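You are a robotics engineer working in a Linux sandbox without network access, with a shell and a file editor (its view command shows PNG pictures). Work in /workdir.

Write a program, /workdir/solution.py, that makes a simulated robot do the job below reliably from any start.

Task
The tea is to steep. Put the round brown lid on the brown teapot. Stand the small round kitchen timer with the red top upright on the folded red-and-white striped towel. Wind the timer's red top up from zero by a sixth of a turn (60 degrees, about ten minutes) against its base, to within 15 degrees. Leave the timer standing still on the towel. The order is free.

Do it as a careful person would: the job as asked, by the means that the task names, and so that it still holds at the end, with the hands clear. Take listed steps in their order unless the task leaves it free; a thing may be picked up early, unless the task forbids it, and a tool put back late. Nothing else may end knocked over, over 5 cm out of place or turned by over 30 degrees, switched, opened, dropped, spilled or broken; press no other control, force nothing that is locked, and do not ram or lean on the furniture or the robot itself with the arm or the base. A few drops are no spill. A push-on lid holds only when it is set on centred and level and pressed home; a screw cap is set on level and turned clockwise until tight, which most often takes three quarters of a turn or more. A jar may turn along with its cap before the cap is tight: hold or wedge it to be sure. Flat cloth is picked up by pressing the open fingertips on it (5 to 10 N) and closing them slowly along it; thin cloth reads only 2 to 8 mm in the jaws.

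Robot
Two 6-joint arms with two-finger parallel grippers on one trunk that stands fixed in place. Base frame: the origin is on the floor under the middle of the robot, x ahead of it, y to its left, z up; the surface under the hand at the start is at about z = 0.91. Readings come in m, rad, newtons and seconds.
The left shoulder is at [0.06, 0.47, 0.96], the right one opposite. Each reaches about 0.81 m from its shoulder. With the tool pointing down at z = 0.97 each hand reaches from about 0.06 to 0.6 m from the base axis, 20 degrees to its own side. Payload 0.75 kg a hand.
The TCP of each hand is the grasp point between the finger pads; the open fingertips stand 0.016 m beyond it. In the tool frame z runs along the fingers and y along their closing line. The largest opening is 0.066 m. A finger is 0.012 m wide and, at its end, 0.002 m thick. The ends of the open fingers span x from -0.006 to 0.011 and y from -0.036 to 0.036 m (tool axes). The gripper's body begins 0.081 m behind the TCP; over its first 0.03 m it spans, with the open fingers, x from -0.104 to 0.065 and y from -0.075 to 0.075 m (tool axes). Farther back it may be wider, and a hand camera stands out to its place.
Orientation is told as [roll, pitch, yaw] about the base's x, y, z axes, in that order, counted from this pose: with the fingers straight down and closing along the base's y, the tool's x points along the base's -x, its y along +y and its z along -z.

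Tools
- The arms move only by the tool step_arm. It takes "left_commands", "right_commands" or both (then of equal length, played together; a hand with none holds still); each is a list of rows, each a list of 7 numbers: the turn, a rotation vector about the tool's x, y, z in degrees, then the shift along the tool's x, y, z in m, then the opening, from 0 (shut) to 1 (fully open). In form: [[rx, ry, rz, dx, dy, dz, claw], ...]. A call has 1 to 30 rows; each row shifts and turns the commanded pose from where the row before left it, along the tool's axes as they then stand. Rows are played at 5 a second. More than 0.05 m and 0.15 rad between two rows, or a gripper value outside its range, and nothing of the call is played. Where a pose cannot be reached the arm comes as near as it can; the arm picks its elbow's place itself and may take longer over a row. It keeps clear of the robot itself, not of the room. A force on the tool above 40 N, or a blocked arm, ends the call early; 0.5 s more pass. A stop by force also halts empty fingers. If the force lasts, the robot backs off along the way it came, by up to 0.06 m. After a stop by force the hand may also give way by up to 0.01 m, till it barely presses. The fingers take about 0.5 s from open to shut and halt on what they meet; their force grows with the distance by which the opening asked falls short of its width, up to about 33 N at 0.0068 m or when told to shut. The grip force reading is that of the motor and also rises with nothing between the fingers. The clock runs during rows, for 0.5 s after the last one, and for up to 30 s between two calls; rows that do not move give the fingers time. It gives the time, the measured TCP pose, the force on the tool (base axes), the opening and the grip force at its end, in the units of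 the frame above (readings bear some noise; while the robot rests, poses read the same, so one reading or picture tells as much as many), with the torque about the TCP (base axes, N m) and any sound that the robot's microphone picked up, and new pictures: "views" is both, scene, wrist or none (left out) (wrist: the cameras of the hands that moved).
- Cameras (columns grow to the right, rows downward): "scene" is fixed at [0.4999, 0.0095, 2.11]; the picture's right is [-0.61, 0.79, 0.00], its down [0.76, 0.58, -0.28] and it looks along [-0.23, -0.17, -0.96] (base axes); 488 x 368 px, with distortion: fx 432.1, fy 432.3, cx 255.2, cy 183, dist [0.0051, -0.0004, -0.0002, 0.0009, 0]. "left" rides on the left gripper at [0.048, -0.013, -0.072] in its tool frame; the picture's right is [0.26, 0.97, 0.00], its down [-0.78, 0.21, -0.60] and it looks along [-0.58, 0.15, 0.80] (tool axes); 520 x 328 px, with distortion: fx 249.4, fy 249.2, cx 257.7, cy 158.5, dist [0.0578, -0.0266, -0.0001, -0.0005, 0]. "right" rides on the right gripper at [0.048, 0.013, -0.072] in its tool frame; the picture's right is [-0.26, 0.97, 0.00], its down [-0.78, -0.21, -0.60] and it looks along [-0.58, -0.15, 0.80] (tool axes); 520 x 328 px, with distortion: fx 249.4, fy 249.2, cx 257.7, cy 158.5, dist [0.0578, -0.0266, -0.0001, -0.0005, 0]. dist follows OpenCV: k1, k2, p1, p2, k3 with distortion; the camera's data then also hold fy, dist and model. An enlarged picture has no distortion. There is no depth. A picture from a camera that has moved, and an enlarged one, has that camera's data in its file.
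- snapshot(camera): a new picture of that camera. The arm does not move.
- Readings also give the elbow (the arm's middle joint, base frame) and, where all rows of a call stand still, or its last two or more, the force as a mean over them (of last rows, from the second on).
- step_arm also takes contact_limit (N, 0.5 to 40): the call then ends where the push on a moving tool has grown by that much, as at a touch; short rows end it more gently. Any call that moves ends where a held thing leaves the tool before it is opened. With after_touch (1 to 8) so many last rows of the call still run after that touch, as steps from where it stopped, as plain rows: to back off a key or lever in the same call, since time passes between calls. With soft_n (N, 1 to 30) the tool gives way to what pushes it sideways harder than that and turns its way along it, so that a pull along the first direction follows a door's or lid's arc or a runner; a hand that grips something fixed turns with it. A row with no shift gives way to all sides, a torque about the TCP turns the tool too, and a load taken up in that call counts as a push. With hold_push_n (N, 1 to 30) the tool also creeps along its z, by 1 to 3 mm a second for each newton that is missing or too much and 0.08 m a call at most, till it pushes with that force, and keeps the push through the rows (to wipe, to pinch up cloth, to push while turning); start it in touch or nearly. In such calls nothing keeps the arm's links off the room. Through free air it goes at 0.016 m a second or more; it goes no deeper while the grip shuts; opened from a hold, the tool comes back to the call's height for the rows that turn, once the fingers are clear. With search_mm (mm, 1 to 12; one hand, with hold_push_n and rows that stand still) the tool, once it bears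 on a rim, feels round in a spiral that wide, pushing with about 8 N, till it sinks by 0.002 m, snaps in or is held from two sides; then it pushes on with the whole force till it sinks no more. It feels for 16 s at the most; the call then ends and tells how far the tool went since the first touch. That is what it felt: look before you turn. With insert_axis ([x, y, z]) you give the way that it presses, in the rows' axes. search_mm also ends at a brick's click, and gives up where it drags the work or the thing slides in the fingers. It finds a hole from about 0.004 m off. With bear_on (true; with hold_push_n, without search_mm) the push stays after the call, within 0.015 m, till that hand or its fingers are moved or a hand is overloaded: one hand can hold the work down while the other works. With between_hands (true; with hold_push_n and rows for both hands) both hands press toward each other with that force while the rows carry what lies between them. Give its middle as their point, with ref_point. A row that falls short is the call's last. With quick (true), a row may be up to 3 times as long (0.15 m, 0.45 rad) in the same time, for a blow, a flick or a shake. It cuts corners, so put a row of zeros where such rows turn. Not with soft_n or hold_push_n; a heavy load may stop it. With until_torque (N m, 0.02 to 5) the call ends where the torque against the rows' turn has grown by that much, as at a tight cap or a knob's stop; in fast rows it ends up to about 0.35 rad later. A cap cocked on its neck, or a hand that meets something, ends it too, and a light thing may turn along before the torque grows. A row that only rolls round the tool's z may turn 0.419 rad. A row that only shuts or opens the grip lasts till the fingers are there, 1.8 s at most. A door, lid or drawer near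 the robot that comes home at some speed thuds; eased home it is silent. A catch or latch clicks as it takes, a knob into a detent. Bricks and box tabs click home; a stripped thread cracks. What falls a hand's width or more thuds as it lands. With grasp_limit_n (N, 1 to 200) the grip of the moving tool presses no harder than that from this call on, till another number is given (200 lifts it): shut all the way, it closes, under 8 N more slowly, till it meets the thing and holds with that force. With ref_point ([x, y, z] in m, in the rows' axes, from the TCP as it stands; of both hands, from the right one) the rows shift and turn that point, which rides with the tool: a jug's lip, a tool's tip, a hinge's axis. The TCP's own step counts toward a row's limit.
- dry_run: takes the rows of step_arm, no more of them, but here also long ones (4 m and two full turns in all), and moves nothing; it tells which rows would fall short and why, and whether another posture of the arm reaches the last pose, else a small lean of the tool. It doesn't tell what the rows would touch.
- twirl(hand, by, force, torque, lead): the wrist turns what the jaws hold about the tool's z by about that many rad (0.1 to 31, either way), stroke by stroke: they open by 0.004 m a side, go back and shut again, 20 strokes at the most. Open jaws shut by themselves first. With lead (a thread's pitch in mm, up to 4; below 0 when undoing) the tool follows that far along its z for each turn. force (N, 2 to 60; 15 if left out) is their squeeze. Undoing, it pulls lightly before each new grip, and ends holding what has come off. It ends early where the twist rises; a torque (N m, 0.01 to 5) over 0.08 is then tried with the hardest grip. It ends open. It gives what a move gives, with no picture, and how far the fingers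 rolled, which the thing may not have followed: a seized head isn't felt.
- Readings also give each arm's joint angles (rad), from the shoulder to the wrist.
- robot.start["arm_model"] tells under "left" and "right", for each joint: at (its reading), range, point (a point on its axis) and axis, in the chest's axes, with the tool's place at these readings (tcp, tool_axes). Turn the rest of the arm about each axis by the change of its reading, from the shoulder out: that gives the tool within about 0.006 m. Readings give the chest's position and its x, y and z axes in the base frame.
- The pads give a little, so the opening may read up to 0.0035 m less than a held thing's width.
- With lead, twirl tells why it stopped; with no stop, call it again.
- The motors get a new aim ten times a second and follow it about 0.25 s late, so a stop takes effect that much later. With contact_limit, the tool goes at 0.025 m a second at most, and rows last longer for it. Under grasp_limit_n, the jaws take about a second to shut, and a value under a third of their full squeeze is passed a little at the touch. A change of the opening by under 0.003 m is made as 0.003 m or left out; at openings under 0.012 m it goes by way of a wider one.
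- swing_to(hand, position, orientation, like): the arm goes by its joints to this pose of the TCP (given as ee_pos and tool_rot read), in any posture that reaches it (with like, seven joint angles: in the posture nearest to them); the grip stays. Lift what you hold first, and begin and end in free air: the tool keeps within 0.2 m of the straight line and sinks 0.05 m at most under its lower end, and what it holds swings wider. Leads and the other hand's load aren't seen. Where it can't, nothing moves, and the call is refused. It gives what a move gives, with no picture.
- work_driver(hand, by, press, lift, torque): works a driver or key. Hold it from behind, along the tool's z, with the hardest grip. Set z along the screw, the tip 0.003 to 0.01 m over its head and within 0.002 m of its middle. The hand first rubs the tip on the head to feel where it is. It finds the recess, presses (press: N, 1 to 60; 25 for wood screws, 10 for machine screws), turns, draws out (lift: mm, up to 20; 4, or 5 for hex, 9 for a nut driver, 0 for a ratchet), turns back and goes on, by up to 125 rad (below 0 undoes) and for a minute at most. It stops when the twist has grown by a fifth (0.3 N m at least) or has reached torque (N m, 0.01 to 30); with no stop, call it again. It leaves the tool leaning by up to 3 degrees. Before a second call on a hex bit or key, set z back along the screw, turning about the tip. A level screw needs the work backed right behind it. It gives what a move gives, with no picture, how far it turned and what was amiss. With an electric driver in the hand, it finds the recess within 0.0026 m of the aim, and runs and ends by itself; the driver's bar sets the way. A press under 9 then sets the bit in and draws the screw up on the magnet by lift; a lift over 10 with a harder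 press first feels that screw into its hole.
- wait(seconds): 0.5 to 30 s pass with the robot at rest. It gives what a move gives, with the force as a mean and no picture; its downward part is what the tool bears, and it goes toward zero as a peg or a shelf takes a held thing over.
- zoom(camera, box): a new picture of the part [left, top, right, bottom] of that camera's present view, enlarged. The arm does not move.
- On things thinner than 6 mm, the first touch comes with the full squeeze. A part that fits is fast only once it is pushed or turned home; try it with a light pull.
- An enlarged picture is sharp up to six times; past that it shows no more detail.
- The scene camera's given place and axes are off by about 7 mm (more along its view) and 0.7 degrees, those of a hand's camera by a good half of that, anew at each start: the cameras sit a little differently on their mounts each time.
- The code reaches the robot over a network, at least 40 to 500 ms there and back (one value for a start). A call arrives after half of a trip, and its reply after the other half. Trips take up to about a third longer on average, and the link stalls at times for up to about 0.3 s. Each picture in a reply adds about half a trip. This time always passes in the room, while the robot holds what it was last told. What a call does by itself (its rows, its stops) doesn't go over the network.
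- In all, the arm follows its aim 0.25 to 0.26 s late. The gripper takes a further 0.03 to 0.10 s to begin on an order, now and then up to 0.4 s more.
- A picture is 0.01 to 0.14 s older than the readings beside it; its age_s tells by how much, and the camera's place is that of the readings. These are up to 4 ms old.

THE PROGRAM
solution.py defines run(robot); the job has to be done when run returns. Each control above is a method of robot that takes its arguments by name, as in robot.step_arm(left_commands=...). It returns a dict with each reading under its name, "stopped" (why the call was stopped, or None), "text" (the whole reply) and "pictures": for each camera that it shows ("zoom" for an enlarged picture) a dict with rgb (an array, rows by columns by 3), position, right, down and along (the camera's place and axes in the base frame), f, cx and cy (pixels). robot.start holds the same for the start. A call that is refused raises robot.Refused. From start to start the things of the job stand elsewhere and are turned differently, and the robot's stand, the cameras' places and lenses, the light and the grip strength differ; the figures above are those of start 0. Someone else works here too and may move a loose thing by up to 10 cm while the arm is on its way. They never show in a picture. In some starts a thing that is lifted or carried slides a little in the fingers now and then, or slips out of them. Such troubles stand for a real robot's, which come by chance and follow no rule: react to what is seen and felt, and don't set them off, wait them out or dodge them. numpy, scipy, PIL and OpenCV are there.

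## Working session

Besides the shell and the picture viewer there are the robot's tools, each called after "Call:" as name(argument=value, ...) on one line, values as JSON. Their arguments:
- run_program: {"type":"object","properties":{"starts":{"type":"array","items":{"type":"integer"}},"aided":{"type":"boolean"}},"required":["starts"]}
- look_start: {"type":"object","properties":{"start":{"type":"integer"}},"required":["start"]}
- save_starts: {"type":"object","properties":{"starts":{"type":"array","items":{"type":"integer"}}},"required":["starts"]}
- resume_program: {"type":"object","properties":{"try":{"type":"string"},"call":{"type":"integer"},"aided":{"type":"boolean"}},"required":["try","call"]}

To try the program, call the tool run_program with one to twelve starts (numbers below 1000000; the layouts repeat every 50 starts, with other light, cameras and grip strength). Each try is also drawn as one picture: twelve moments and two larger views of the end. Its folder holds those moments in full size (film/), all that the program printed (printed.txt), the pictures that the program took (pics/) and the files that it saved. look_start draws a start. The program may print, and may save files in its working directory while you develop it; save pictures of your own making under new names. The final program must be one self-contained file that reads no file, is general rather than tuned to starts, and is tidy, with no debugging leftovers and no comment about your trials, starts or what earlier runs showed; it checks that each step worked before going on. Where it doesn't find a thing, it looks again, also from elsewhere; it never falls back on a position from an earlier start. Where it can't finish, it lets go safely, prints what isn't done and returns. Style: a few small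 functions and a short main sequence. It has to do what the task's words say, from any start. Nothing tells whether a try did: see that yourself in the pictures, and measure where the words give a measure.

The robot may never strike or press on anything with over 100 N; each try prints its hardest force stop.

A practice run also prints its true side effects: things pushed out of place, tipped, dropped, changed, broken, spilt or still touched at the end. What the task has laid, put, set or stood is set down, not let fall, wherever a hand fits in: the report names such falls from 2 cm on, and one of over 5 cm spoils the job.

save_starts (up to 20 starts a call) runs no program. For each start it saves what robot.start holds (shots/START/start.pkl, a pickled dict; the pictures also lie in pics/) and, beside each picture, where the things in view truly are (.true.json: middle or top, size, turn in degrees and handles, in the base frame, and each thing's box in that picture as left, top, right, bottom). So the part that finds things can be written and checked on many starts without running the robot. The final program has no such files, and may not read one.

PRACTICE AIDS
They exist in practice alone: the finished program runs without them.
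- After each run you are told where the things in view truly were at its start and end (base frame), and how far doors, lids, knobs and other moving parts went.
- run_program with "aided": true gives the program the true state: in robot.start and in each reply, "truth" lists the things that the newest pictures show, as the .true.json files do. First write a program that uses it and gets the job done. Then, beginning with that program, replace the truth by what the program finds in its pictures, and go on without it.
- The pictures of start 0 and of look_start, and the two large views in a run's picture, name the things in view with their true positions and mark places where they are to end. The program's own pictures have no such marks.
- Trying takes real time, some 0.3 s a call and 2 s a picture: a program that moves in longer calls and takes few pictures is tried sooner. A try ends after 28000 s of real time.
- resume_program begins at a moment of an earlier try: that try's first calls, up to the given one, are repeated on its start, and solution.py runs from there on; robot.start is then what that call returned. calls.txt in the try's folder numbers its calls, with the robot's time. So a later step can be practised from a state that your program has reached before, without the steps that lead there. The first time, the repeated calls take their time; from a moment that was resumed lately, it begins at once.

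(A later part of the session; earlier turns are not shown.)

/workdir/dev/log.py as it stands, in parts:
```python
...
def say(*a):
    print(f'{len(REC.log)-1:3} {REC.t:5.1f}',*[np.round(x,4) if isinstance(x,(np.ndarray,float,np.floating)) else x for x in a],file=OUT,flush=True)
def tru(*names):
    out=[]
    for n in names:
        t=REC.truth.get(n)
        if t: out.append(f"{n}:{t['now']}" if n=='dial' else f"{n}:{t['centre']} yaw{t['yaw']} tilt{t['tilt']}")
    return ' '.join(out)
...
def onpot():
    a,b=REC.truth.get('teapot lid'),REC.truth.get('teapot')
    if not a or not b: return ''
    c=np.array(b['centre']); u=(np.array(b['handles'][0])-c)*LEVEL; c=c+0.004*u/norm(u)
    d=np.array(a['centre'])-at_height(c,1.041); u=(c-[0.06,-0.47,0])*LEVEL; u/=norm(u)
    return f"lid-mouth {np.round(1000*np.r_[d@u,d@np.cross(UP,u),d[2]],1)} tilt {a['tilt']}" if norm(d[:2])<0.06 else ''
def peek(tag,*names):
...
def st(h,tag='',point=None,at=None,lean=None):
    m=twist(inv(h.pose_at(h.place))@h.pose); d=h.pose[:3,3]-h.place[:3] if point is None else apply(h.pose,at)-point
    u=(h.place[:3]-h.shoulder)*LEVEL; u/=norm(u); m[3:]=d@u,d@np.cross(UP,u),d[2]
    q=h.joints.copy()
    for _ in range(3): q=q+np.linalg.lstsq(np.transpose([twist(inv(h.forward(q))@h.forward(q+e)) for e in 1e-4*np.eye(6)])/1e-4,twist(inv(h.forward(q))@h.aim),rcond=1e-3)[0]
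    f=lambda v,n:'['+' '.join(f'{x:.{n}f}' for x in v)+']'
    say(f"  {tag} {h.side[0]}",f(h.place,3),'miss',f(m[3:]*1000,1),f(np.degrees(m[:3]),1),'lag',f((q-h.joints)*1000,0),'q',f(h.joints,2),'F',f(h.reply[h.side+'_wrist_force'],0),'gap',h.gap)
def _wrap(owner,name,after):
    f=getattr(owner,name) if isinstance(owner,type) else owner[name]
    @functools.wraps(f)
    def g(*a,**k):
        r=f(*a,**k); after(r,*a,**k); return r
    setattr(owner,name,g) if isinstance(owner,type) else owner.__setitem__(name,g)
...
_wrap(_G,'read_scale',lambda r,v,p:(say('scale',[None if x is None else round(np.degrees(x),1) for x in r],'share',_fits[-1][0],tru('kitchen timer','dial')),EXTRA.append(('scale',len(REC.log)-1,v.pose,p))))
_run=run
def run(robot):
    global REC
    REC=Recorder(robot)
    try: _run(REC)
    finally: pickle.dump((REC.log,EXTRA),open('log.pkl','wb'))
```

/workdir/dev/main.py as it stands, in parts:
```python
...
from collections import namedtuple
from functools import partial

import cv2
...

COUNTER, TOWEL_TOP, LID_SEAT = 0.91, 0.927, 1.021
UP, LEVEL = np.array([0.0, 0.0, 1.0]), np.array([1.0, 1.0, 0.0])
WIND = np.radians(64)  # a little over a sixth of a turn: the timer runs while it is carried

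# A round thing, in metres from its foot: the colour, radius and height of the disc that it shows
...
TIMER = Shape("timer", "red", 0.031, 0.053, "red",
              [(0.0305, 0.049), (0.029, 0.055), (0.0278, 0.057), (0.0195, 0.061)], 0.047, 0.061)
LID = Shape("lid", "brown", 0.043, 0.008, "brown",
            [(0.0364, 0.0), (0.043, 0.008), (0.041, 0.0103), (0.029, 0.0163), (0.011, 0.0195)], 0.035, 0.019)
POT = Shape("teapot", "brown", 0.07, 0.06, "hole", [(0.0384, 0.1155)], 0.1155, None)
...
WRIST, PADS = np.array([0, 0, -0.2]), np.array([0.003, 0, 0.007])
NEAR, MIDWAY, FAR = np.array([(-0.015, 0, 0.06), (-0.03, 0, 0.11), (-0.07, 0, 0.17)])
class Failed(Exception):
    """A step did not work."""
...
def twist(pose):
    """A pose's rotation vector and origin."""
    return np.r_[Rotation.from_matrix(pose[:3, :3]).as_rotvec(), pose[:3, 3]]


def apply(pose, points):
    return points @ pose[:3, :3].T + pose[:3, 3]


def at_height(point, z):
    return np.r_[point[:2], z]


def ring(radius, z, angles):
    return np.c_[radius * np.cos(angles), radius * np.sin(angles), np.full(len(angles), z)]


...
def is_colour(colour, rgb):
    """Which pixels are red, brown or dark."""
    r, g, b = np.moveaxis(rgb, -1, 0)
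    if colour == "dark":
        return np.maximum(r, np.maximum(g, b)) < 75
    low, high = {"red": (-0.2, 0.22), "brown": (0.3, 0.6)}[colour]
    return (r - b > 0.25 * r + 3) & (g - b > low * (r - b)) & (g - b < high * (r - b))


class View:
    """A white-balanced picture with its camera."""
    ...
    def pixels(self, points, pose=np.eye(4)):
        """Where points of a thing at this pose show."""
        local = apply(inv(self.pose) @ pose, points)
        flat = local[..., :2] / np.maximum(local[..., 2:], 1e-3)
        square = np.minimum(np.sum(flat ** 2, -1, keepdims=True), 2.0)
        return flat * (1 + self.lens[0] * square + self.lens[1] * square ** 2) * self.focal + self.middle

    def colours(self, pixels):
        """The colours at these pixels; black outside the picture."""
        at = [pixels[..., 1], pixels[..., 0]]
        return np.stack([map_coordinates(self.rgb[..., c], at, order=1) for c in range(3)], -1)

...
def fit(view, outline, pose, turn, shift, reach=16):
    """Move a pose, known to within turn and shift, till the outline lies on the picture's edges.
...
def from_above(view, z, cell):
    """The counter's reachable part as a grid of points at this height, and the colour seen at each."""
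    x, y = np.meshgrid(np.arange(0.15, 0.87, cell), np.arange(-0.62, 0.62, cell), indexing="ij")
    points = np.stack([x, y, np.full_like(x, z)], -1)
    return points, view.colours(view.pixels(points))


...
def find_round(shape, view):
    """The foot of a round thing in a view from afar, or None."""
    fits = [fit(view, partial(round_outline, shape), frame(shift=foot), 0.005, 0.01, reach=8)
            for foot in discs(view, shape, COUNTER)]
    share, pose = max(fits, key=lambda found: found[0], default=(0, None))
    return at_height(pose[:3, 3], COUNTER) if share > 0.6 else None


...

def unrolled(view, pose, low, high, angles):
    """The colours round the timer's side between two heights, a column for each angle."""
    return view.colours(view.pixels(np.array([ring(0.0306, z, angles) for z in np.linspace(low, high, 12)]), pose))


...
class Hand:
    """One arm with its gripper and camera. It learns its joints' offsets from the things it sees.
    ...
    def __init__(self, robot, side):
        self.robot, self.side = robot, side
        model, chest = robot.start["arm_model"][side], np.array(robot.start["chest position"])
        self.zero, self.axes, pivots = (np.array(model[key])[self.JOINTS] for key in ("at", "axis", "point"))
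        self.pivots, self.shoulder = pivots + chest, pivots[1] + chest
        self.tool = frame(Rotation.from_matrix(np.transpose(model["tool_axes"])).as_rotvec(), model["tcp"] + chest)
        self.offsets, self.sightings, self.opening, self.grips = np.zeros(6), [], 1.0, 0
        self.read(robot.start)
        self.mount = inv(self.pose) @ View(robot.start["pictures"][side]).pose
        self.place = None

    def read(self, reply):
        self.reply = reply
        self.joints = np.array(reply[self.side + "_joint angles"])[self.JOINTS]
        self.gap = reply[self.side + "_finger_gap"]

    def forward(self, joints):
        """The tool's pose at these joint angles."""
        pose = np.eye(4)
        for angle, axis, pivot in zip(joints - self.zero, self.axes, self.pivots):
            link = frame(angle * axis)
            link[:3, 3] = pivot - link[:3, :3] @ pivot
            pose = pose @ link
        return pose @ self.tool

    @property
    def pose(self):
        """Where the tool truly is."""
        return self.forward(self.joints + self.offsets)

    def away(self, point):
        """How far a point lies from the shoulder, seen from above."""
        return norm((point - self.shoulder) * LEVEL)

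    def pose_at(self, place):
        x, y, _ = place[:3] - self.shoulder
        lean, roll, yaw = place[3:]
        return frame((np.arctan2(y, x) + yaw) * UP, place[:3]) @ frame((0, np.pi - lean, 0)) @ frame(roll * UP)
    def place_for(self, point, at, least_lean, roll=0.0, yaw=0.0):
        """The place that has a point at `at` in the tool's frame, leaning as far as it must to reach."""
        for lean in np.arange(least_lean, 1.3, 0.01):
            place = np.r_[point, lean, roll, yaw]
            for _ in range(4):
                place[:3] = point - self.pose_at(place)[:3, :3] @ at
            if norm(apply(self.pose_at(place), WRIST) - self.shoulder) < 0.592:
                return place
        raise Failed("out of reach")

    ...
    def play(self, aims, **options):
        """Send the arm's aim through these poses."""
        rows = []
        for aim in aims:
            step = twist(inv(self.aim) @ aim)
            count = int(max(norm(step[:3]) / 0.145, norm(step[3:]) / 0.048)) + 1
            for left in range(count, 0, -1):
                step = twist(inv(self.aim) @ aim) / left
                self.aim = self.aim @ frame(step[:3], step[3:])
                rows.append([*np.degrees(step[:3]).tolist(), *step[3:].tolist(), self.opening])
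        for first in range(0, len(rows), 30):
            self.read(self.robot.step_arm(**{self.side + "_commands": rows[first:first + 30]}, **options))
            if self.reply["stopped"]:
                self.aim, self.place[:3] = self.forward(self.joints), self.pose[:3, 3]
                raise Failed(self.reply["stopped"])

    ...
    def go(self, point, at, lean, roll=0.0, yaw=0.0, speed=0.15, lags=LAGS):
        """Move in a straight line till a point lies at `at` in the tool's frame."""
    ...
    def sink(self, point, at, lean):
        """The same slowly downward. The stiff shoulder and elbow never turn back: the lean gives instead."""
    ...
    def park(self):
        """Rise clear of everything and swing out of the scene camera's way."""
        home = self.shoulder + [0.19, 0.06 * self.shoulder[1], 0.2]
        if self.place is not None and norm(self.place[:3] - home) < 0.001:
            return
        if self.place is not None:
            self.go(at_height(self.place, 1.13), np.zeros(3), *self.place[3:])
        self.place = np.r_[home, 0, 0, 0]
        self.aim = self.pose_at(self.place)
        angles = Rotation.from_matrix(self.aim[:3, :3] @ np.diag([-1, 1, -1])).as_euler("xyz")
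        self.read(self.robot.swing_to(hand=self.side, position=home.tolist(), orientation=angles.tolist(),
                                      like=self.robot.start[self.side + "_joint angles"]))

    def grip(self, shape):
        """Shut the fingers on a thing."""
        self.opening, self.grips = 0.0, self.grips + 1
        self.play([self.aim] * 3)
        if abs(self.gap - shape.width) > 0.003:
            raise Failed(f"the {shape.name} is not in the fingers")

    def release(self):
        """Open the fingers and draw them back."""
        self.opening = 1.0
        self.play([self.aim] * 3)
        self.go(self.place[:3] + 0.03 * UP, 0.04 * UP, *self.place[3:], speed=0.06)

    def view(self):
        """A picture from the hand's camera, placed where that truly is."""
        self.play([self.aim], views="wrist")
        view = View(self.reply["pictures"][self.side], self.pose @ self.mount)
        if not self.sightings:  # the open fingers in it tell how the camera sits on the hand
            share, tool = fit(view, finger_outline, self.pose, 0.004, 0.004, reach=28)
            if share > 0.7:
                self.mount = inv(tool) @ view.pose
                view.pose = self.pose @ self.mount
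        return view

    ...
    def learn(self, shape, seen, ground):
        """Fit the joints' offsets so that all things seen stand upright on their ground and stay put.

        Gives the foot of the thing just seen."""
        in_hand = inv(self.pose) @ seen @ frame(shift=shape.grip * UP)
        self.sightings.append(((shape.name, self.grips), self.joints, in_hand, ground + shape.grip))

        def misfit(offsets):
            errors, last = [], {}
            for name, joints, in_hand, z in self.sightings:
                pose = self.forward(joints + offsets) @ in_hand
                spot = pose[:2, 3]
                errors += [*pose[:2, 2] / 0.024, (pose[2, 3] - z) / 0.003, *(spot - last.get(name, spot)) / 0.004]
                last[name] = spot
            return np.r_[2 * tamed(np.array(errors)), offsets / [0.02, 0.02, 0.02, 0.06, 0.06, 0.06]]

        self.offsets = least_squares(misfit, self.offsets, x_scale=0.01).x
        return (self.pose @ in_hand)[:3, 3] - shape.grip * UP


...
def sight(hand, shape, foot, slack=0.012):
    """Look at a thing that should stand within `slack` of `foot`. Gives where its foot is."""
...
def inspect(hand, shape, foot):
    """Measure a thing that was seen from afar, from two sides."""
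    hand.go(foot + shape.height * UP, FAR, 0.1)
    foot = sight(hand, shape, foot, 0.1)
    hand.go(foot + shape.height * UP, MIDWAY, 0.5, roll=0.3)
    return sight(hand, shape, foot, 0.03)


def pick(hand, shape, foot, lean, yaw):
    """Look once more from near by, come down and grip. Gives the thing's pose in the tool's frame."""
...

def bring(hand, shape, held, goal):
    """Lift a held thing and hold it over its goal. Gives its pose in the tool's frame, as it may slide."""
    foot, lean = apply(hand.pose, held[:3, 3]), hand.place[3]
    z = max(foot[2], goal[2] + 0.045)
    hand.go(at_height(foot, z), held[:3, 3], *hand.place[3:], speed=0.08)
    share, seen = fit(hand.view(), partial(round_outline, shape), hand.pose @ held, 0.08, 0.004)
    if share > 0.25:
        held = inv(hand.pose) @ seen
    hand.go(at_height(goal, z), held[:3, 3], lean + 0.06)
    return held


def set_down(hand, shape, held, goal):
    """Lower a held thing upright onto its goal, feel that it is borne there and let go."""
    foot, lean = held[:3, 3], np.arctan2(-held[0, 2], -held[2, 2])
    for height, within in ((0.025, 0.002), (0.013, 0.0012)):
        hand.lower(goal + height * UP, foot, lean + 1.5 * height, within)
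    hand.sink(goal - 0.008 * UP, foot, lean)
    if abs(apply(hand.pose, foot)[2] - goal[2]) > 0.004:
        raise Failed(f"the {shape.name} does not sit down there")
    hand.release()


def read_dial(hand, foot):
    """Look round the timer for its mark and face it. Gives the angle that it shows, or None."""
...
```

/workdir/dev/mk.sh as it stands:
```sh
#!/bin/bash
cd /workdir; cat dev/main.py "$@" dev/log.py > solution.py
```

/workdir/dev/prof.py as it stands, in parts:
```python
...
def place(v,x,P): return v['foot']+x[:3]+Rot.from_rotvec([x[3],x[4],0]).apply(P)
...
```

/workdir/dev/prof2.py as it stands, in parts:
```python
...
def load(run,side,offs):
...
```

View /workdir/dev/m1.png

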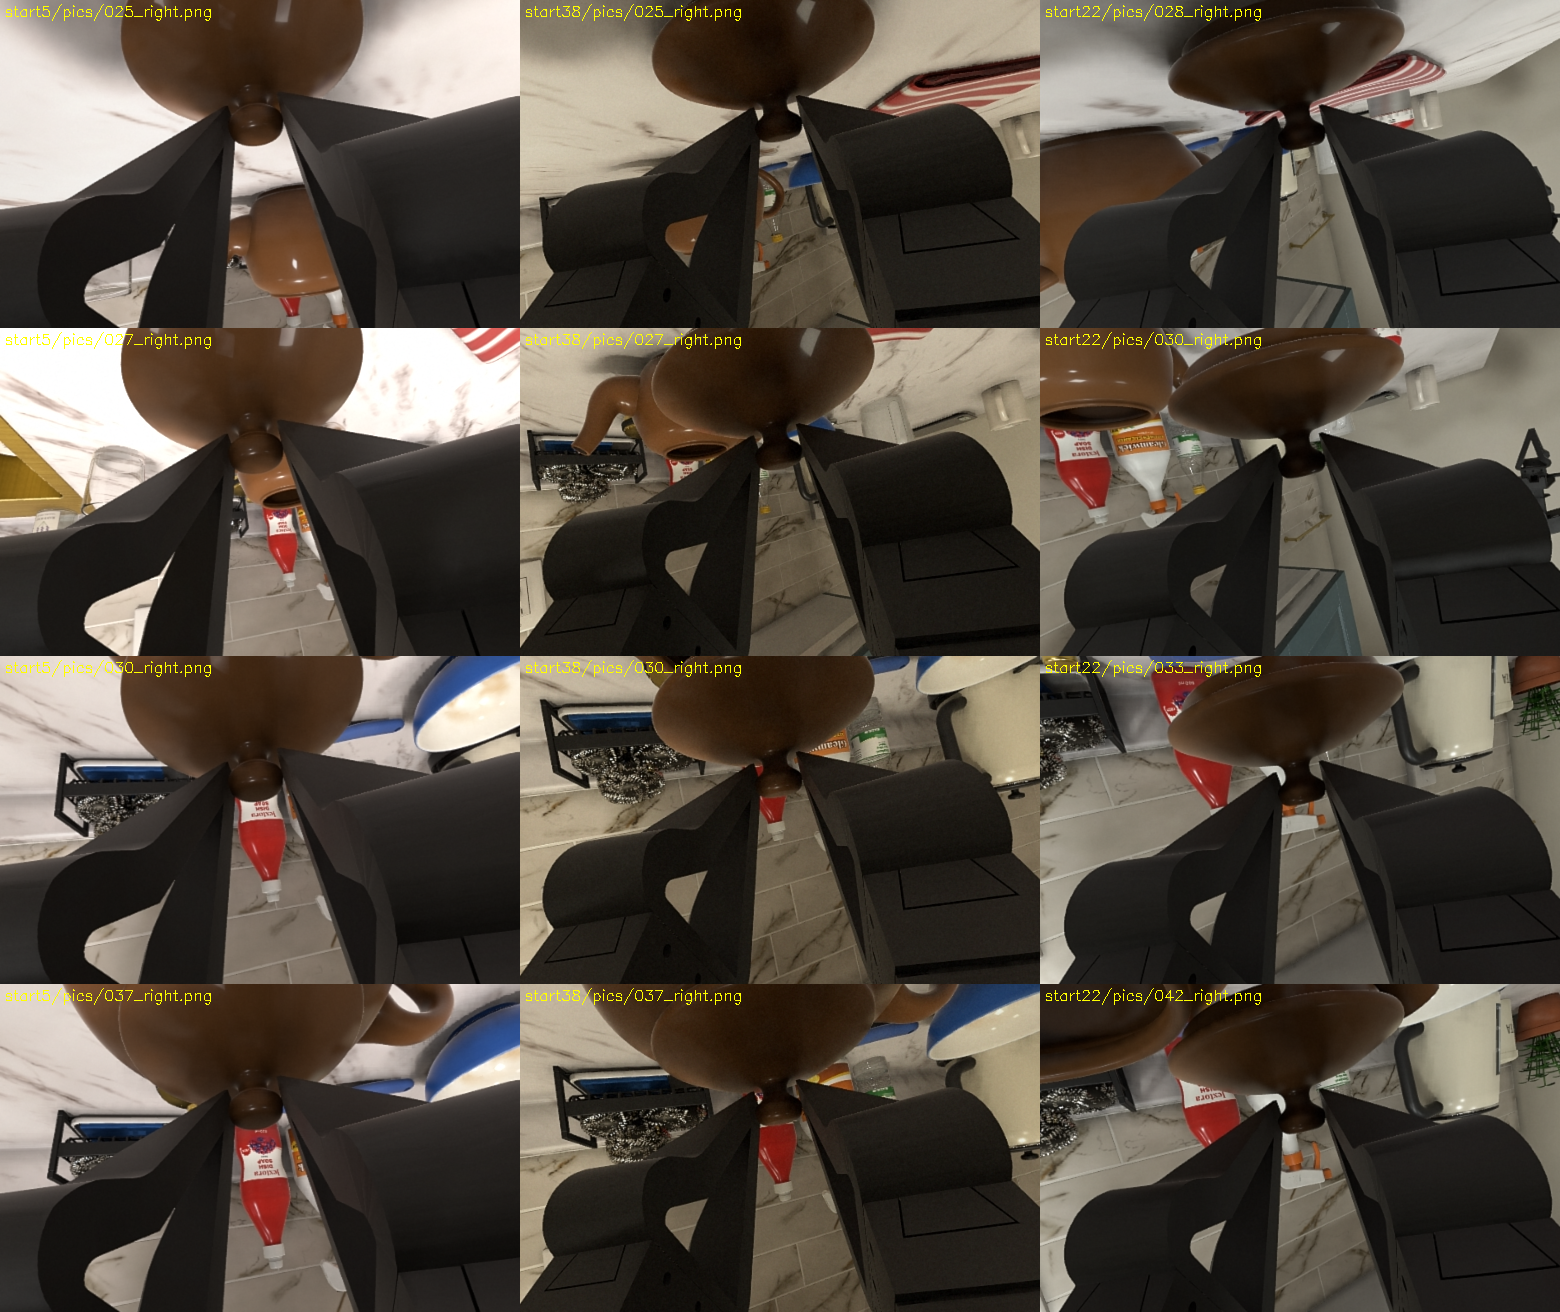

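View /workdir/dev/m2.png

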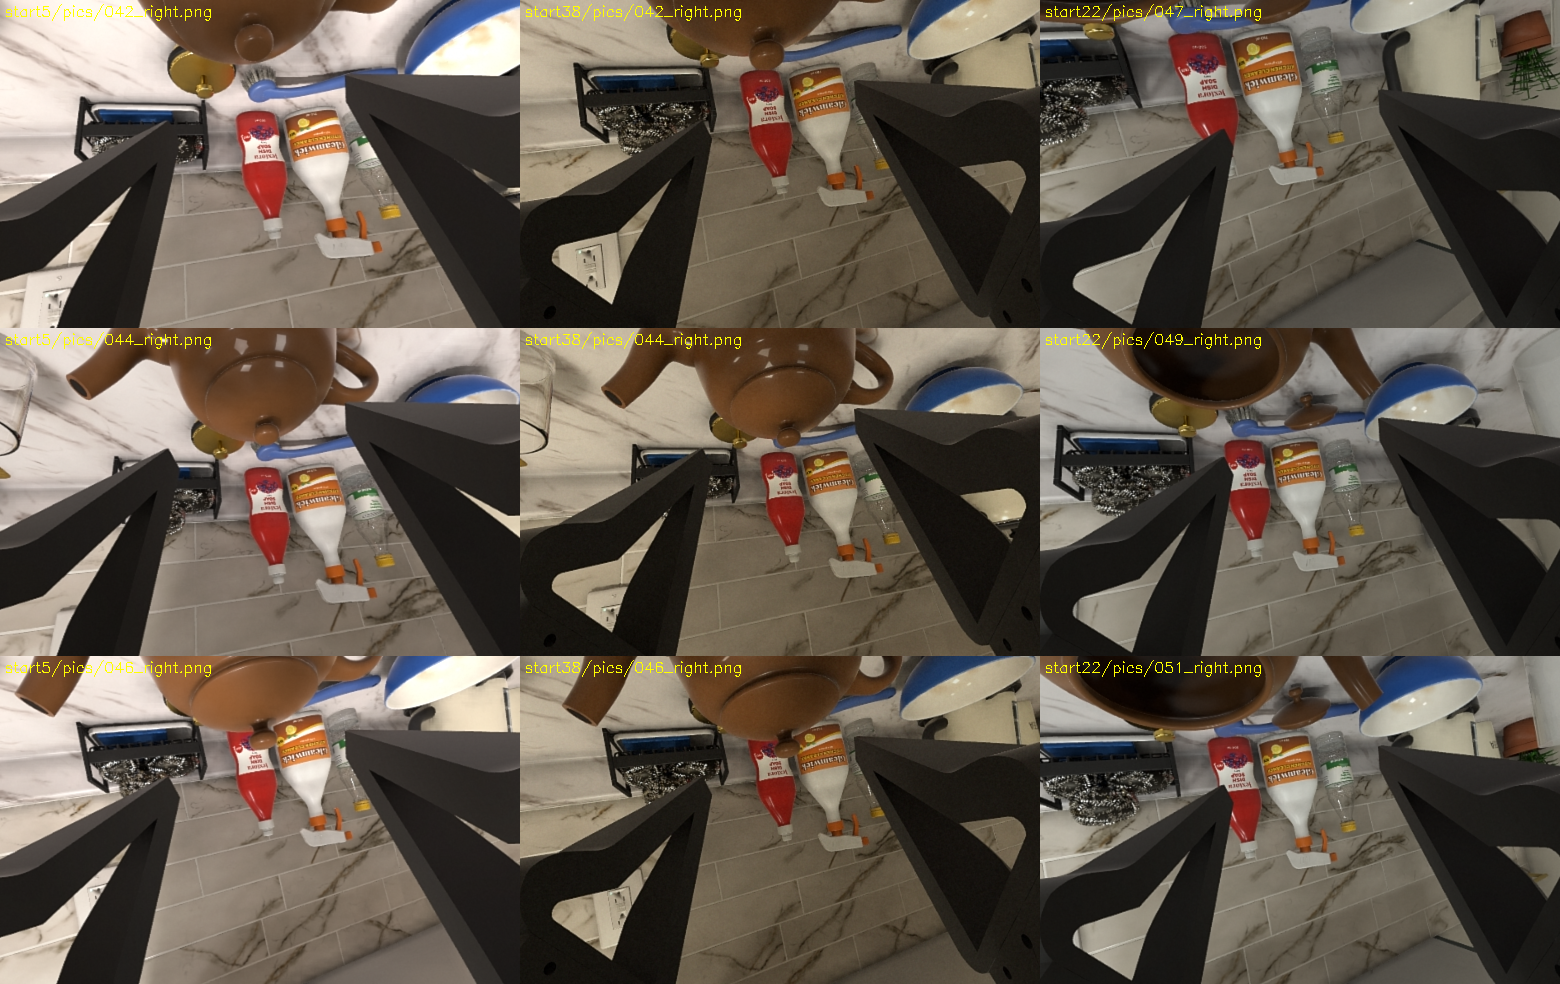

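```bash
cd /workdir; python - <<'E'
s=open('dev/main.py').read()
def rep(a,b):
    global s
    assert s.count(a)==1,(s.count(a),a); s=s.replace(a,b)
rep('0.91, 0.927, 1.021','0.91, 0.927, 1.019')
rep('''WIND = np.radians(64)  # a little over a sixth of a turn: the timer runs while it is carried
''','''RUN_DOWN = 2 * np.pi / 3600  # rad a second
WIND = np.radians(64)  # a little over a sixth of a turn, as the timer runs while it is carried
''')
rep('''    """Which pixels are red, brown or dark."""
    r, g, b = np.moveaxis(rgb, -1, 0)
''','''    """Which pixels are red, brown, pale or dark."""
    r, g, b = np.moveaxis(rgb, -1, 0)
    if colour == "pale":
        return np.minimum(r, np.minimum(g, b)) > 115
''')
rep('''def unrolled(''','''def has_moved(before, after, colour, spot):
    """Whether the thing of this colour at a spot has moved, as far as the dark arm leaves it in sight."""
    (points, old), (_, new) = (from_above(view, spot[2], 0.003) for view in (before, after))
    swapped = is_colour(colour, old) & is_colour("pale", new) | is_colour("pale", old) & is_colour(colour, new)
    return swapped[norm(points - spot, axis=-1) < 0.125].mean() > 0.04


def is_covered(view, pot):
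    """Whether the teapot shows brown where its dark mouth was."""
    angles = np.linspace(0, 2 * np.pi, 60)
    top, side = (view.colours(view.pixels(pot + ring(radius, z, angles))) for radius, z in ((0.022, 0.12), (0.056, 0.1)))
    return is_colour("brown", top).mean() > 0.7 and np.median(top[:, 0]) > 0.75 * np.median(side[:, 0])


def unrolled(''')
rep('''        self.offsets, self.sightings, self.opening, self.grips = np.zeros(6), [], 1.0, 0
''','''        self.offsets, self.sightings, self.visit, self.opening = np.zeros(6), [], 0, 1.0
''')
rep('''    def away(self, point):''','''    @property
    def holding(self):
        return self.opening == 0 and self.gap > 0.008

    def away(self, point):''')
rep('np.arange(least_lean, 1.3, 0.01)','np.arange(least_lean, 1.3, 0.005)')
rep('''            if self.reply["stopped"]:
                self.aim, self.place[:3] = self.forward(self.joints), self.pose[:3, 3]
                raise Failed(self.reply["stopped"])''','''            if self.reply["stopped"] or "out of reach" in self.reply["text"]:
                self.aim, self.place[:3] = self.forward(self.joints), self.pose[:3, 3]
                raise Failed(self.reply["stopped"] or "out of reach")''')
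rep('''        self.place = np.r_[home, 0, 0, 0]
''','''        self.place, self.visit = np.r_[home, 0, 0, 0], self.visit + 1
''')
rep('self.opening, self.grips = 0.0, self.grips + 1','self.opening, self.visit = 0.0, self.visit + 1')
rep('(shape.name, self.grips)','(shape.name, self.visit)')
rep('''    def view(self):
''','''    def let_go(self):
        """Lower whatever is still in the fingers till it is borne, and release it."""
        while self.holding and self.pose[2, 3] > COUNTER + 0.06:
            start = self.pose[:3, 3]
            self.sink(start - 0.012 * UP, np.zeros(3), self.place[3])
            if start[2] - self.pose[2, 3] < 0.003:
                break
        if self.opening == 0:
            self.release()

    def view(self):
''')
a=s.index('def bring(hand'); b=s.index('def set_down')
s=s[:a]+'''def bring(hand, shape, held, goal):
    """Lift a held thing and hold it over its goal. Gives its pose in the tool's frame, as it may have slid."""
    foot, lean = apply(hand.pose, held[:3, 3]), np.arctan2(-held[0, 2], -held[2, 2])
    z = max(foot[2], goal[2] + 0.045, LID_SEAT + 0.045 if foot[2] > LID_SEAT - 0.02 else 0)
    hand.go(at_height(foot, z), held[:3, 3], lean, yaw=hand.place[5], speed=0.08)
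    hand.go(at_height(goal, z), held[:3, 3], lean + 0.06)
    if z > goal[2] + 0.05:
        hand.go(goal + 0.045 * UP, held[:3, 3], lean + 0.06)
    share, seen = fit(hand.view(), partial(round_outline, shape), hand.pose @ held, 0.08, 0.004)
    return inv(hand.pose) @ seen if share > 0.25 else held


'''+s[b:]
s+='''

def turn_dial(hand, foot, angle):
    """Turn the timer's top clockwise while pressing its base onto the counter. Gives where its foot is."""
    held = pick(hand, TIMER, foot, 0.2, angle / 2)
    foot, lags = apply(hand.pose, held[:3, 3]), hand.lags[[1, 1]] * hand.LIFTING
    for yaw in (angle / 2, -angle / 2):
        hand.go(foot + (TIMER.grip - 0.007) * UP, PADS, 0.2, yaw=yaw, speed=0.05, lags=lags)
    hand.release()
    return foot


# ---------------------------------------------------------------- the job

class Job:
    """The steps. Each finds its things anew, checks its result and may be tried again."""

    def __init__(self, robot):
        self.robot, self.hands = robot, [Hand(robot, side) for side in ("left", "right")]
        self.rings_at = 0.0

    def attempt(self, step, what):
        """Try a step till it works; else clear the hands and say that it is not done."""
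        for _ in range(5):
            try:
                return step()
            except (Failed, self.robot.Refused) as trouble:
                why = trouble
        with suppress(Failed, self.robot.Refused):
            self.survey()
        print(f"Not done: {what} ({why}).")

    def overview(self):
        return View(self.robot.snapshot(camera="scene")["pictures"]["scene"])

    def survey(self):
        """The scene camera's view, with the hands emptied and out of its way."""
        for hand in self.hands:
            hand.let_go()
            hand.park()
        return self.overview()

    def locate(self, view, name, find):
        """Find a thing in this view or, failing that, with the hands' cameras."""
        spot = find(view)
        for x, y, hand in product((0.3, 0.5), (0.4, 0.1), self.hands):
            if spot is None:
                hand.go(np.array([x, np.copysign(y, hand.shoulder[1]), COUNTER]), 1.6 * FAR, 0.1)
                spot = find(hand.view())
                hand.park()
        if spot is None:
            raise Failed(f"the {name} is nowhere to be seen")
        return spot

    def nearest(self, *points):
        return min(self.hands, key=lambda hand: max(map(hand.away, points)))

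    def carry(self, hand, shape, foot, goal, goal_moved):
        """Take a thing to its goal; where that fails, put it back."""
        def check_goal():
            if goal_moved(self.overview()):
                raise Failed(f"the place for the {shape.name} has moved")

        lean = max(hand.place_for(end + (shape.grip + 0.005) * UP, PADS, 0.4)[3] for end in (foot, goal))
        if lean > 1.2:
            raise Failed("out of reach")
        yaw = np.copysign(0.9 * max(lean - 0.55, 0), -hand.shoulder[1])  # keeps the wrist bent
        hand.go(at_height(foot, hand.place[2]), PADS, 0.4, yaw=yaw)
        held = pick(hand, shape, foot, lean, yaw)
        check_goal()
        try:
            held = bring(hand, shape, held, goal)
            check_goal()
            set_down(hand, shape, held, goal)
        finally:
            if hand.holding:
                set_down(hand, shape, bring(hand, shape, held, foot), foot)

    def put_lid(self):
        view = self.survey()
        lid, pot = (self.locate(view, shape.name, partial(find_round, shape)) for shape in (LID, POT))
        hand = self.nearest(lid, pot)
        lid = inspect(hand, LID, lid)
        hand.go(pot + POT.grip * UP, MIDWAY, 0.4)
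        foot = sight(hand, POT, pot, 0.05)
        hand.go(foot + 0.15 * UP, NEAR, 0.55)
        seat = sight(hand, POT, foot, 0.02) + (LID_SEAT - COUNTER) * UP
        self.carry(hand, LID, lid, seat, lambda now: has_moved(view, now, "brown", pot + POT.height * UP))
        if not is_covered(self.survey(), pot):
            raise Failed("the teapot is still open")

    def dial(self, hand):
        """What the timer should show by now."""
        return max(self.rings_at - hand.reply["time"], 0) * RUN_DOWN

    def wind_timer(self):
        foot = self.locate(self.survey(), "timer", partial(find_round, TIMER))
        hand = self.nearest(foot)
        foot = inspect(hand, TIMER, foot)
        for _ in range(4):
            shown = read_dial(hand, foot) if self.rings_at else None
            if shown is not None:
                self.rings_at = hand.reply["time"] + shown / RUN_DOWN
            missing = WIND - self.dial(hand)
            if abs(missing) < np.radians(6):
                return
            foot = turn_dial(hand, foot, missing - np.radians(2))
            self.rings_at = hand.reply["time"] + WIND / RUN_DOWN
        raise Failed("its top does not stay at the angle")

    def stand_timer(self):
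        view = self.survey()
        foot, towel = self.locate(view, "timer", partial(find_round, TIMER)), self.locate(view, "towel", find_towel)
        hand = self.nearest(foot, towel)
        self.carry(hand, TIMER, inspect(hand, TIMER, foot), towel, lambda now: has_moved(view, now, "red", towel))
        hand.go(towel + TIMER.height * UP, MIDWAY, 0.4)
        sight(hand, TIMER, towel, 0.02)
        self.survey()


def run(robot):
    job = Job(robot)
    job.attempt(job.put_lid, "the lid is not on the teapot")
    job.attempt(job.wind_timer, "the timer is not wound by a sixth of a turn")
    job.attempt(job.stand_timer, "the timer does not stand on the towel")
'''
rep('''from functools import partial
''','''from contextlib import suppress
from functools import partial
from itertools import product
''')
open('dev/main.py','w').write(s)

s=open('dev/log.py').read()
s=s.replace('_run=run\n','''def _init(self,*a):
    Exception.__init__(self,*a); say('FAILED',*a)
Failed.__init__=_init
def _moved(r,before,after,colour,spot):
    (points, old), (_, new) = (from_above(view, spot[2], 0.003) for view in (before, after))
    sw = is_colour(colour, old) & is_colour("pale", new) | is_colour("pale", old) & is_colour(colour, new)
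    say('has_moved',r,sw[norm(points - spot, axis=-1) < 0.125].mean(),tru('teapot') if colour=='brown' else tru('folded tea towel'),onpot() if colour=='brown' else '')
_wrap(_G,'has_moved',_moved)
def _cov(r,view,pot):
    angles = np.linspace(0, 2 * np.pi, 60)
    top, side = (view.colours(view.pixels(pot + ring(radius, z, angles))) for radius, z in ((0.022, 0.12), (0.056, 0.1)))
    say('covered',r,is_colour("brown", top).mean(),np.median(top[:, 0])/np.median(side[:, 0]),onpot())
_wrap(_G,'is_covered',_cov)
_wrap(Job,'locate',lambda r,j,v,name,f:say('located',name,r))
def _bring(r,h,shape,held,goal):
    say('held',shape.name,'share',_fits[-1][0],'change',np.degrees(twist(inv(held)@r)[:3]).round(1),((r-held)[:3,3]*1000).round(1),'foot',(r[:3,3]*1000).round(1))
    EXTRA.append(('held',len(REC.log)-1,shape.name,held,r,h.pose,goal)); st(h,'hover',goal,r[:3,3])
_wrap(_G,'bring',_bring)
def _lower(r,h,p,at,lean,within):
    if within<0.0015 and p[2]>1 and 'truth' in REC.start:
        REC.snapshot(camera='scene'); u=(p-h.shoulder)*LEVEL; u/=norm(u); d=apply(h.pose,at)-p+0.013*UP
        say('ALIGN believed',np.round(1000*np.r_[d@u,d@np.cross(UP,u),d[2]],1),onpot(),'lean',lean)
_wrap(Hand,'lower',_lower)
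_run=run
''')
s=s.replace("        return f\"lid-mouth","        return f\"lid-mouth").replace('at_height(c,1.041)','at_height(c,1.039)')
s=s.replace("    try: _run(REC)\n","    try: _run(REC); say('END',tru('kitchen timer','dial','folded tea towel'),onpot())\n")
open('dev/log.py','w').write(s)
E
dev/mk.sh; python -c "import ast;ast.parse(open('/workdir/solution.py').read())"
cat > dev/t_moved.py <<'E'
import pickle,sys,numpy as np
sys.path.insert(0,'dev')
from main import *
for run in ('012_start22','012_start5','012_start38'):
    log,_=pickle.load(open(f'runs/{run}/log.pkl','rb'))
    V=[(i,View(r['pictures']['scene'])) for i,(n,k,r) in enumerate(log) if n=='snapshot']
    pot=find_round(POT,V[0][1]); spot=pot+0.06*UP
    for i,v in V:
        (points, old), (_, new) = (from_above(view, spot[2], 0.003) for view in (V[0][1], v))
        sw = is_colour('brown', old) & is_colour("pale", new) | is_colour("pale", old) & is_colour('brown', new)
        angles = np.linspace(0, 2 * np.pi, 60)
        top, side = (v.colours(v.pixels(pot + ring(radius, z, angles))) for radius, z in ((0.022, 0.12), (0.056, 0.1)))
        print(run,i,sw[norm(points - spot, axis=-1) < 0.125].mean().round(3),is_colour("brown", top).mean().round(2),(np.median(top[:, 0])/np.median(side[:, 0])).round(2))
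E
python dev/t_moved.py
```

```text
012_start22 3 0.0 0.98 0.44
012_start22 23 0.271 0.23 0.63
012_start22 29 0.102 0.48 0.3
012_start22 31 0.11 0.52 0.31
012_start22 35 0.113 0.53 0.35
012_start22 38 0.116 0.53 0.34
012_start22 41 0.151 0.23 0.81
012_start22 49 0.266 0.23 0.63
012_start5 3 0.0 0.72 0.2
012_start5 20 0.0 0.78 0.2
012_start5 26 0.01 0.83 0.92
012_start5 28 0.003 0.83 0.86
012_start5 30 0.003 0.82 0.82
012_start5 33 0.0 0.72 0.77
012_start5 36 0.004 1.0 0.91
012_start5 44 0.0 0.93 1.05
012_start38 3 0.0 0.8 0.3
012_start38 20 0.0 0.75 0.29
012_start38 26 0.028 1.0 0.75
012_start38 28 0.013 0.93 0.81
012_start38 30 0.004 0.88 0.84
012_start38 33 0.0 0.87 0.8
012_start38 36 0.003 1.0 1.13
012_start38 44 0.001 1.0 1.07
```

Call:
run_program(starts=[22,0,7,10,16,21], aided=true)

```text
start 22: the program ran to its end; ended at 133 s after 104 calls; force stops 0; side effects: none; picture: runs/013_start22/film.png
truly, at the start (base frame, m): teapot lid middle [0.424, -0.157, 0.93], turned -9.0 degrees; teapot middle [0.667, -0.056, 0.969], turned -92.0 degrees; kitchen timer middle [0.455, 0.171, 0.927], turned -132.0 degrees; folded tea towel middle [0.462, 0.006, 0.918], turned 95.0 degrees; dial middle [0.455, 0.171, 0.958], turned to 0.0 degrees (shut 0.0, open 355.0)
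truly, at the end (base frame, m): teapot lid middle [0.667, -0.059, 1.039], turned -43.0 degrees; teapot middle [0.666, -0.057, 0.969], turned -92.0 degrees; kitchen timer middle [0.467, 0.006, 0.944], turned -148.0 degrees; folded tea towel middle [0.462, 0.006, 0.918], turned 95.0 degrees; dial middle [0.467, 0.006, 0.974], turned to 56.9 degrees (shut 0.0, open 355.0); mug middle [0.45, 0.631, 0.965], turned -90.0 degrees; measuring jug middle [0.625, 0.335, 0.982], turned -130.0 degrees
truly, parts that move: dial turns from 0 (shut) to 355 (open) degrees: 0 at the start, 0 to 61.9 on the way, 56.9 at the end; wide unit top drawer slides from 0 (shut) to 420 (open) mm: 0 at the start, 0 to 0 on the way, 0 at the end; spray bottle trigger turns from 0 (shut) to 20 (open) degrees: -0 at the start, -0 to -0 on the way, -0 at the end; kettle switch turns from 0 (shut) to 14 (open) degrees: 0 at the start, 0 to 0 on the way, 0 at the end

start 0: the program ran to its end; ended at 297 s after 187 calls; force stops 0; side effects: none; picture: runs/013_start0/film.png
truly, at the start (base frame, m): teapot lid middle [0.399, -0.433, 0.93], turned 143.0 degrees; teapot middle [0.62, -0.344, 0.969], turned 90.0 degrees; kitchen timer middle [0.271, 0.122, 0.927], turned 90.0 degrees; folded tea towel middle [0.41, -0.179, 0.918], turned -141.0 degrees; dial middle [0.271, 0.122, 0.958], turned to 0.0 degrees (shut 0.0, open 355.0); mug middle [0.4, 0.431, 0.965], turned -90.0 degrees; kitchen scale tare button middle [0.529, 0.6, 0.929], slid to -0.0 (shut 0.0, open 0.002); kitchen scale middle [0.615, 0.655, 0.919], turned -90.0 degrees
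truly, at the end (base frame, m): teapot lid middle [0.621, -0.342, 1.039], turned 149.0 degrees; teapot middle [0.62, -0.344, 0.969], turned 90.0 degrees; kitchen timer middle [0.433, -0.175, 0.944], turned 49.0 degrees; folded tea towel middle [0.41, -0.179, 0.918], turned -141.0 degrees; dial middle [0.433, -0.175, 0.974], turned to 53.4 degrees (shut 0.0, open 355.0); mug middle [0.4, 0.431, 0.965], turned -90.0 degrees
truly, parts that move: dial turns from 0 (shut) to 355 (open) degrees: 0 at the start, 0 to 62.5 on the way, 53.4 at the end; kitchen scale tare button slides from 0 (shut) to 2 (open) mm: -0 at the start, -0 to -0 on the way, -0 at the end; kettle switch turns from 0 (shut) to 14 (open) degrees: 0 at the start, 0 to 0 on the way, 0 at the end

start 7: the program ran to its end; ended at 188 s after 123 calls; force stops 5, the hardest at 40 N; side effects: none; picture: runs/013_start7/film.png
truly, at the start (base frame, m): teapot lid middle [0.492, -0.267, 0.93], turned 84.0 degrees; teapot middle [0.67, -0.294, 0.969], turned 90.0 degrees; kitchen timer middle [0.408, 0.094, 0.927], turned -11.0 degrees; folded tea towel middle [0.468, -0.093, 0.918], turned -81.0 degrees; dial middle [0.408, 0.094, 0.958], turned to 0.0 degrees (shut 0.0, open 355.0); mug middle [0.45, 0.481, 0.965], turned -90.0 degrees; kitchen scale tare button middle [0.579, 0.65, 0.929], slid to -0.0 (shut 0.0, open 0.002)
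truly, at the end (base frame, m): teapot lid middle [0.67, -0.289, 1.039], turned 84.0 degrees; teapot middle [0.67, -0.294, 0.969], turned 90.0 degrees; kitchen timer middle [0.405, 0.099, 0.927], turned -14.0 degrees; folded tea towel middle [0.468, -0.093, 0.918], turned -81.0 degrees; dial middle [0.405, 0.099, 0.958], turned to 50.2 degrees (shut 0.0, open 355.0); mug middle [0.45, 0.481, 0.965], turned -90.0 degrees; measuring jug middle [0.625, 0.185, 0.982], turned -130.0 degrees; cereal bowl middle [0.74, 0.01, 0.944], turned -90.0 degrees; teaspoon middle [0.738, 0.175, 0.917], turned -86.0 degrees; kettle switch middle [0.783, 0.183, 0.948], turned to 0.0 degrees (shut 0.0, open 14.0)
truly, parts that move: dial turns from 0 (shut) to 355 (open) degrees: 0 at the start, 0 to 60.8 on the way, 50.2 at the end; kitchen scale tare button slides from 0 (shut) to 2 (open) mm: -0 at the start, -0 to -0 on the way, -0 at the end; wide unit top drawer slides from 0 (shut) to 420 (open) mm: 0 at the start, 0 to 0 on the way, 0 at the end; kettle switch turns from 0 (shut) to 14 (open) degrees: 0 at the start, 0 to 0 on the way, 0 at the end
Not done: the timer does not stand on the towel (stopped in row 3 (right hand): the force on the tool passed its limit at 40 N (the readings are from after the stop); the commanded pose is now the measured one).

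start 10: the program ran to its end; ended at 269 s after 198 calls; force stops 0; side effects: none; picture: runs/013_start10/film.png
truly, at the start (base frame, m): teapot lid middle [0.515, -0.217, 0.93], turned -9.0 degrees; teapot middle [0.696, -0.105, 0.969], turned -89.0 degrees; kitchen timer middle [0.349, 0.198, 0.927], turned -174.0 degrees; folded tea towel middle [0.502, 0.007, 0.918], turned -9.0 degrees; dial middle [0.349, 0.198, 0.958], turned to 0.0 degrees (shut 0.0, open 355.0)
truly, at the end (base frame, m): teapot lid middle [0.696, -0.109, 1.039], turned -33.0 degrees; teapot middle [0.695, -0.107, 0.969], turned -89.0 degrees; kitchen timer middle [0.447, 0.186, 0.927], turned 178.0 degrees; folded tea towel middle [0.502, 0.007, 0.918], turned -9.0 degrees; dial middle [0.447, 0.186, 0.958], turned to 39.9 degrees (shut 0.0, open 355.0); mug middle [0.5, 0.631, 0.965], turned -90.0 degrees
truly, parts that move: dial turns from 0 (shut) to 355 (open) degrees: 0 at the start, 0 to 63 on the way, 39.9 at the end; wide unit top drawer slides from 0 (shut) to 420 (open) mm: 0 at the start, 0 to 0 on the way, 0 at the end; spray bottle trigger turns from 0 (shut) to 20 (open) degrees: -0 at the start, -0 to -0 on the way, -0 at the end; kettle switch turns from 0 (shut) to 14 (open) degrees: 0 at the start, 0 to 0 on the way, 0 at the end
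Not done: the timer does not stand on the towel (the place for the timer has moved).

start 16: the program ran to its end; ended at 312 s after 246 calls; force stops 0; side effects: none; picture: runs/013_start16/film.png
truly, at the start (base frame, m): teapot lid middle [0.517, -0.271, 0.93], turned 12.0 degrees; teapot middle [0.67, -0.144, 0.969], turned 90.0 degrees; kitchen timer middle [0.33, 0.172, 0.927], turned -49.0 degrees; folded tea towel middle [0.483, 0.0, 0.918], turned 13.0 degrees; dial middle [0.33, 0.172, 0.958], turned to 0.0 degrees (shut 0.0, open 355.0)
truly, at the end (base frame, m): teapot lid middle [0.671, -0.142, 1.039], turned 1.0 degrees; teapot middle [0.67, -0.144, 0.969], turned 90.0 degrees; kitchen timer middle [0.343, 0.156, 0.927], turned -64.0 degrees; folded tea towel middle [0.483, 0.0, 0.918], turned 13.0 degrees; dial middle [0.343, 0.156, 0.958], turned to 42.9 degrees (shut 0.0, open 355.0); measuring jug middle [0.625, 0.335, 0.982], turned -130.0 degrees
truly, parts that move: dial turns from 0 (shut) to 355 (open) degrees: 0 at the start, 0 to 60.1 on the way, 42.9 at the end; wide unit top drawer slides from 0 (shut) to 420 (open) mm: 0 at the start, 0 to 0 on the way, 0 at the end; kettle switch turns from 0 (shut) to 14 (open) degrees: 0 at the start, 0 to 0 on the way, 0 at the end
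Not done: the timer does not stand on the towel (the place for the timer has moved).

start 21: the program ran to its end; ended at 268 s after 217 calls; force stops 0; side effects: none; picture: runs/013_start21/film.png
truly, at the start (base frame, m): teapot lid middle [0.346, -0.34, 0.93], turned 133.0 degrees; teapot middle [0.62, -0.244, 0.969], turned 90.0 degrees; kitchen timer middle [0.364, 0.247, 0.927], turned -124.0 degrees; folded tea towel middle [0.402, -0.068, 0.918], turned 155.0 degrees; dial middle [0.364, 0.247, 0.958], turned to 0.0 degrees (shut 0.0, open 355.0); measuring jug middle [0.575, 0.235, 0.982], turned -130.0 degrees
truly, at the end (base frame, m): teapot lid middle [0.621, -0.239, 1.039], turned 130.0 degrees; teapot middle [0.62, -0.244, 0.969], turned 90.0 degrees; kitchen timer middle [0.382, 0.237, 0.927], turned -145.0 degrees; folded tea towel middle [0.402, -0.068, 0.918], turned 155.0 degrees; dial middle [0.382, 0.237, 0.958], turned to 37.1 degrees (shut 0.0, open 355.0); mug middle [0.4, 0.531, 0.965], turned -90.0 degrees
truly, parts that move: dial turns from 0 (shut) to 355 (open) degrees: 0 at the start, 0 to 60.5 on the way, 37.1 at the end; wide unit top drawer slides from 0 (shut) to 420 (open) mm: 0 at the start, 0 to 0 on the way, 0 at the end; kettle switch turns from 0 (shut) to 14 (open) degrees: 0 at the start, 0 to 0 on the way, 0 at the end
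Not done: the timer does not stand on the towel (the place for the timer has moved).
```

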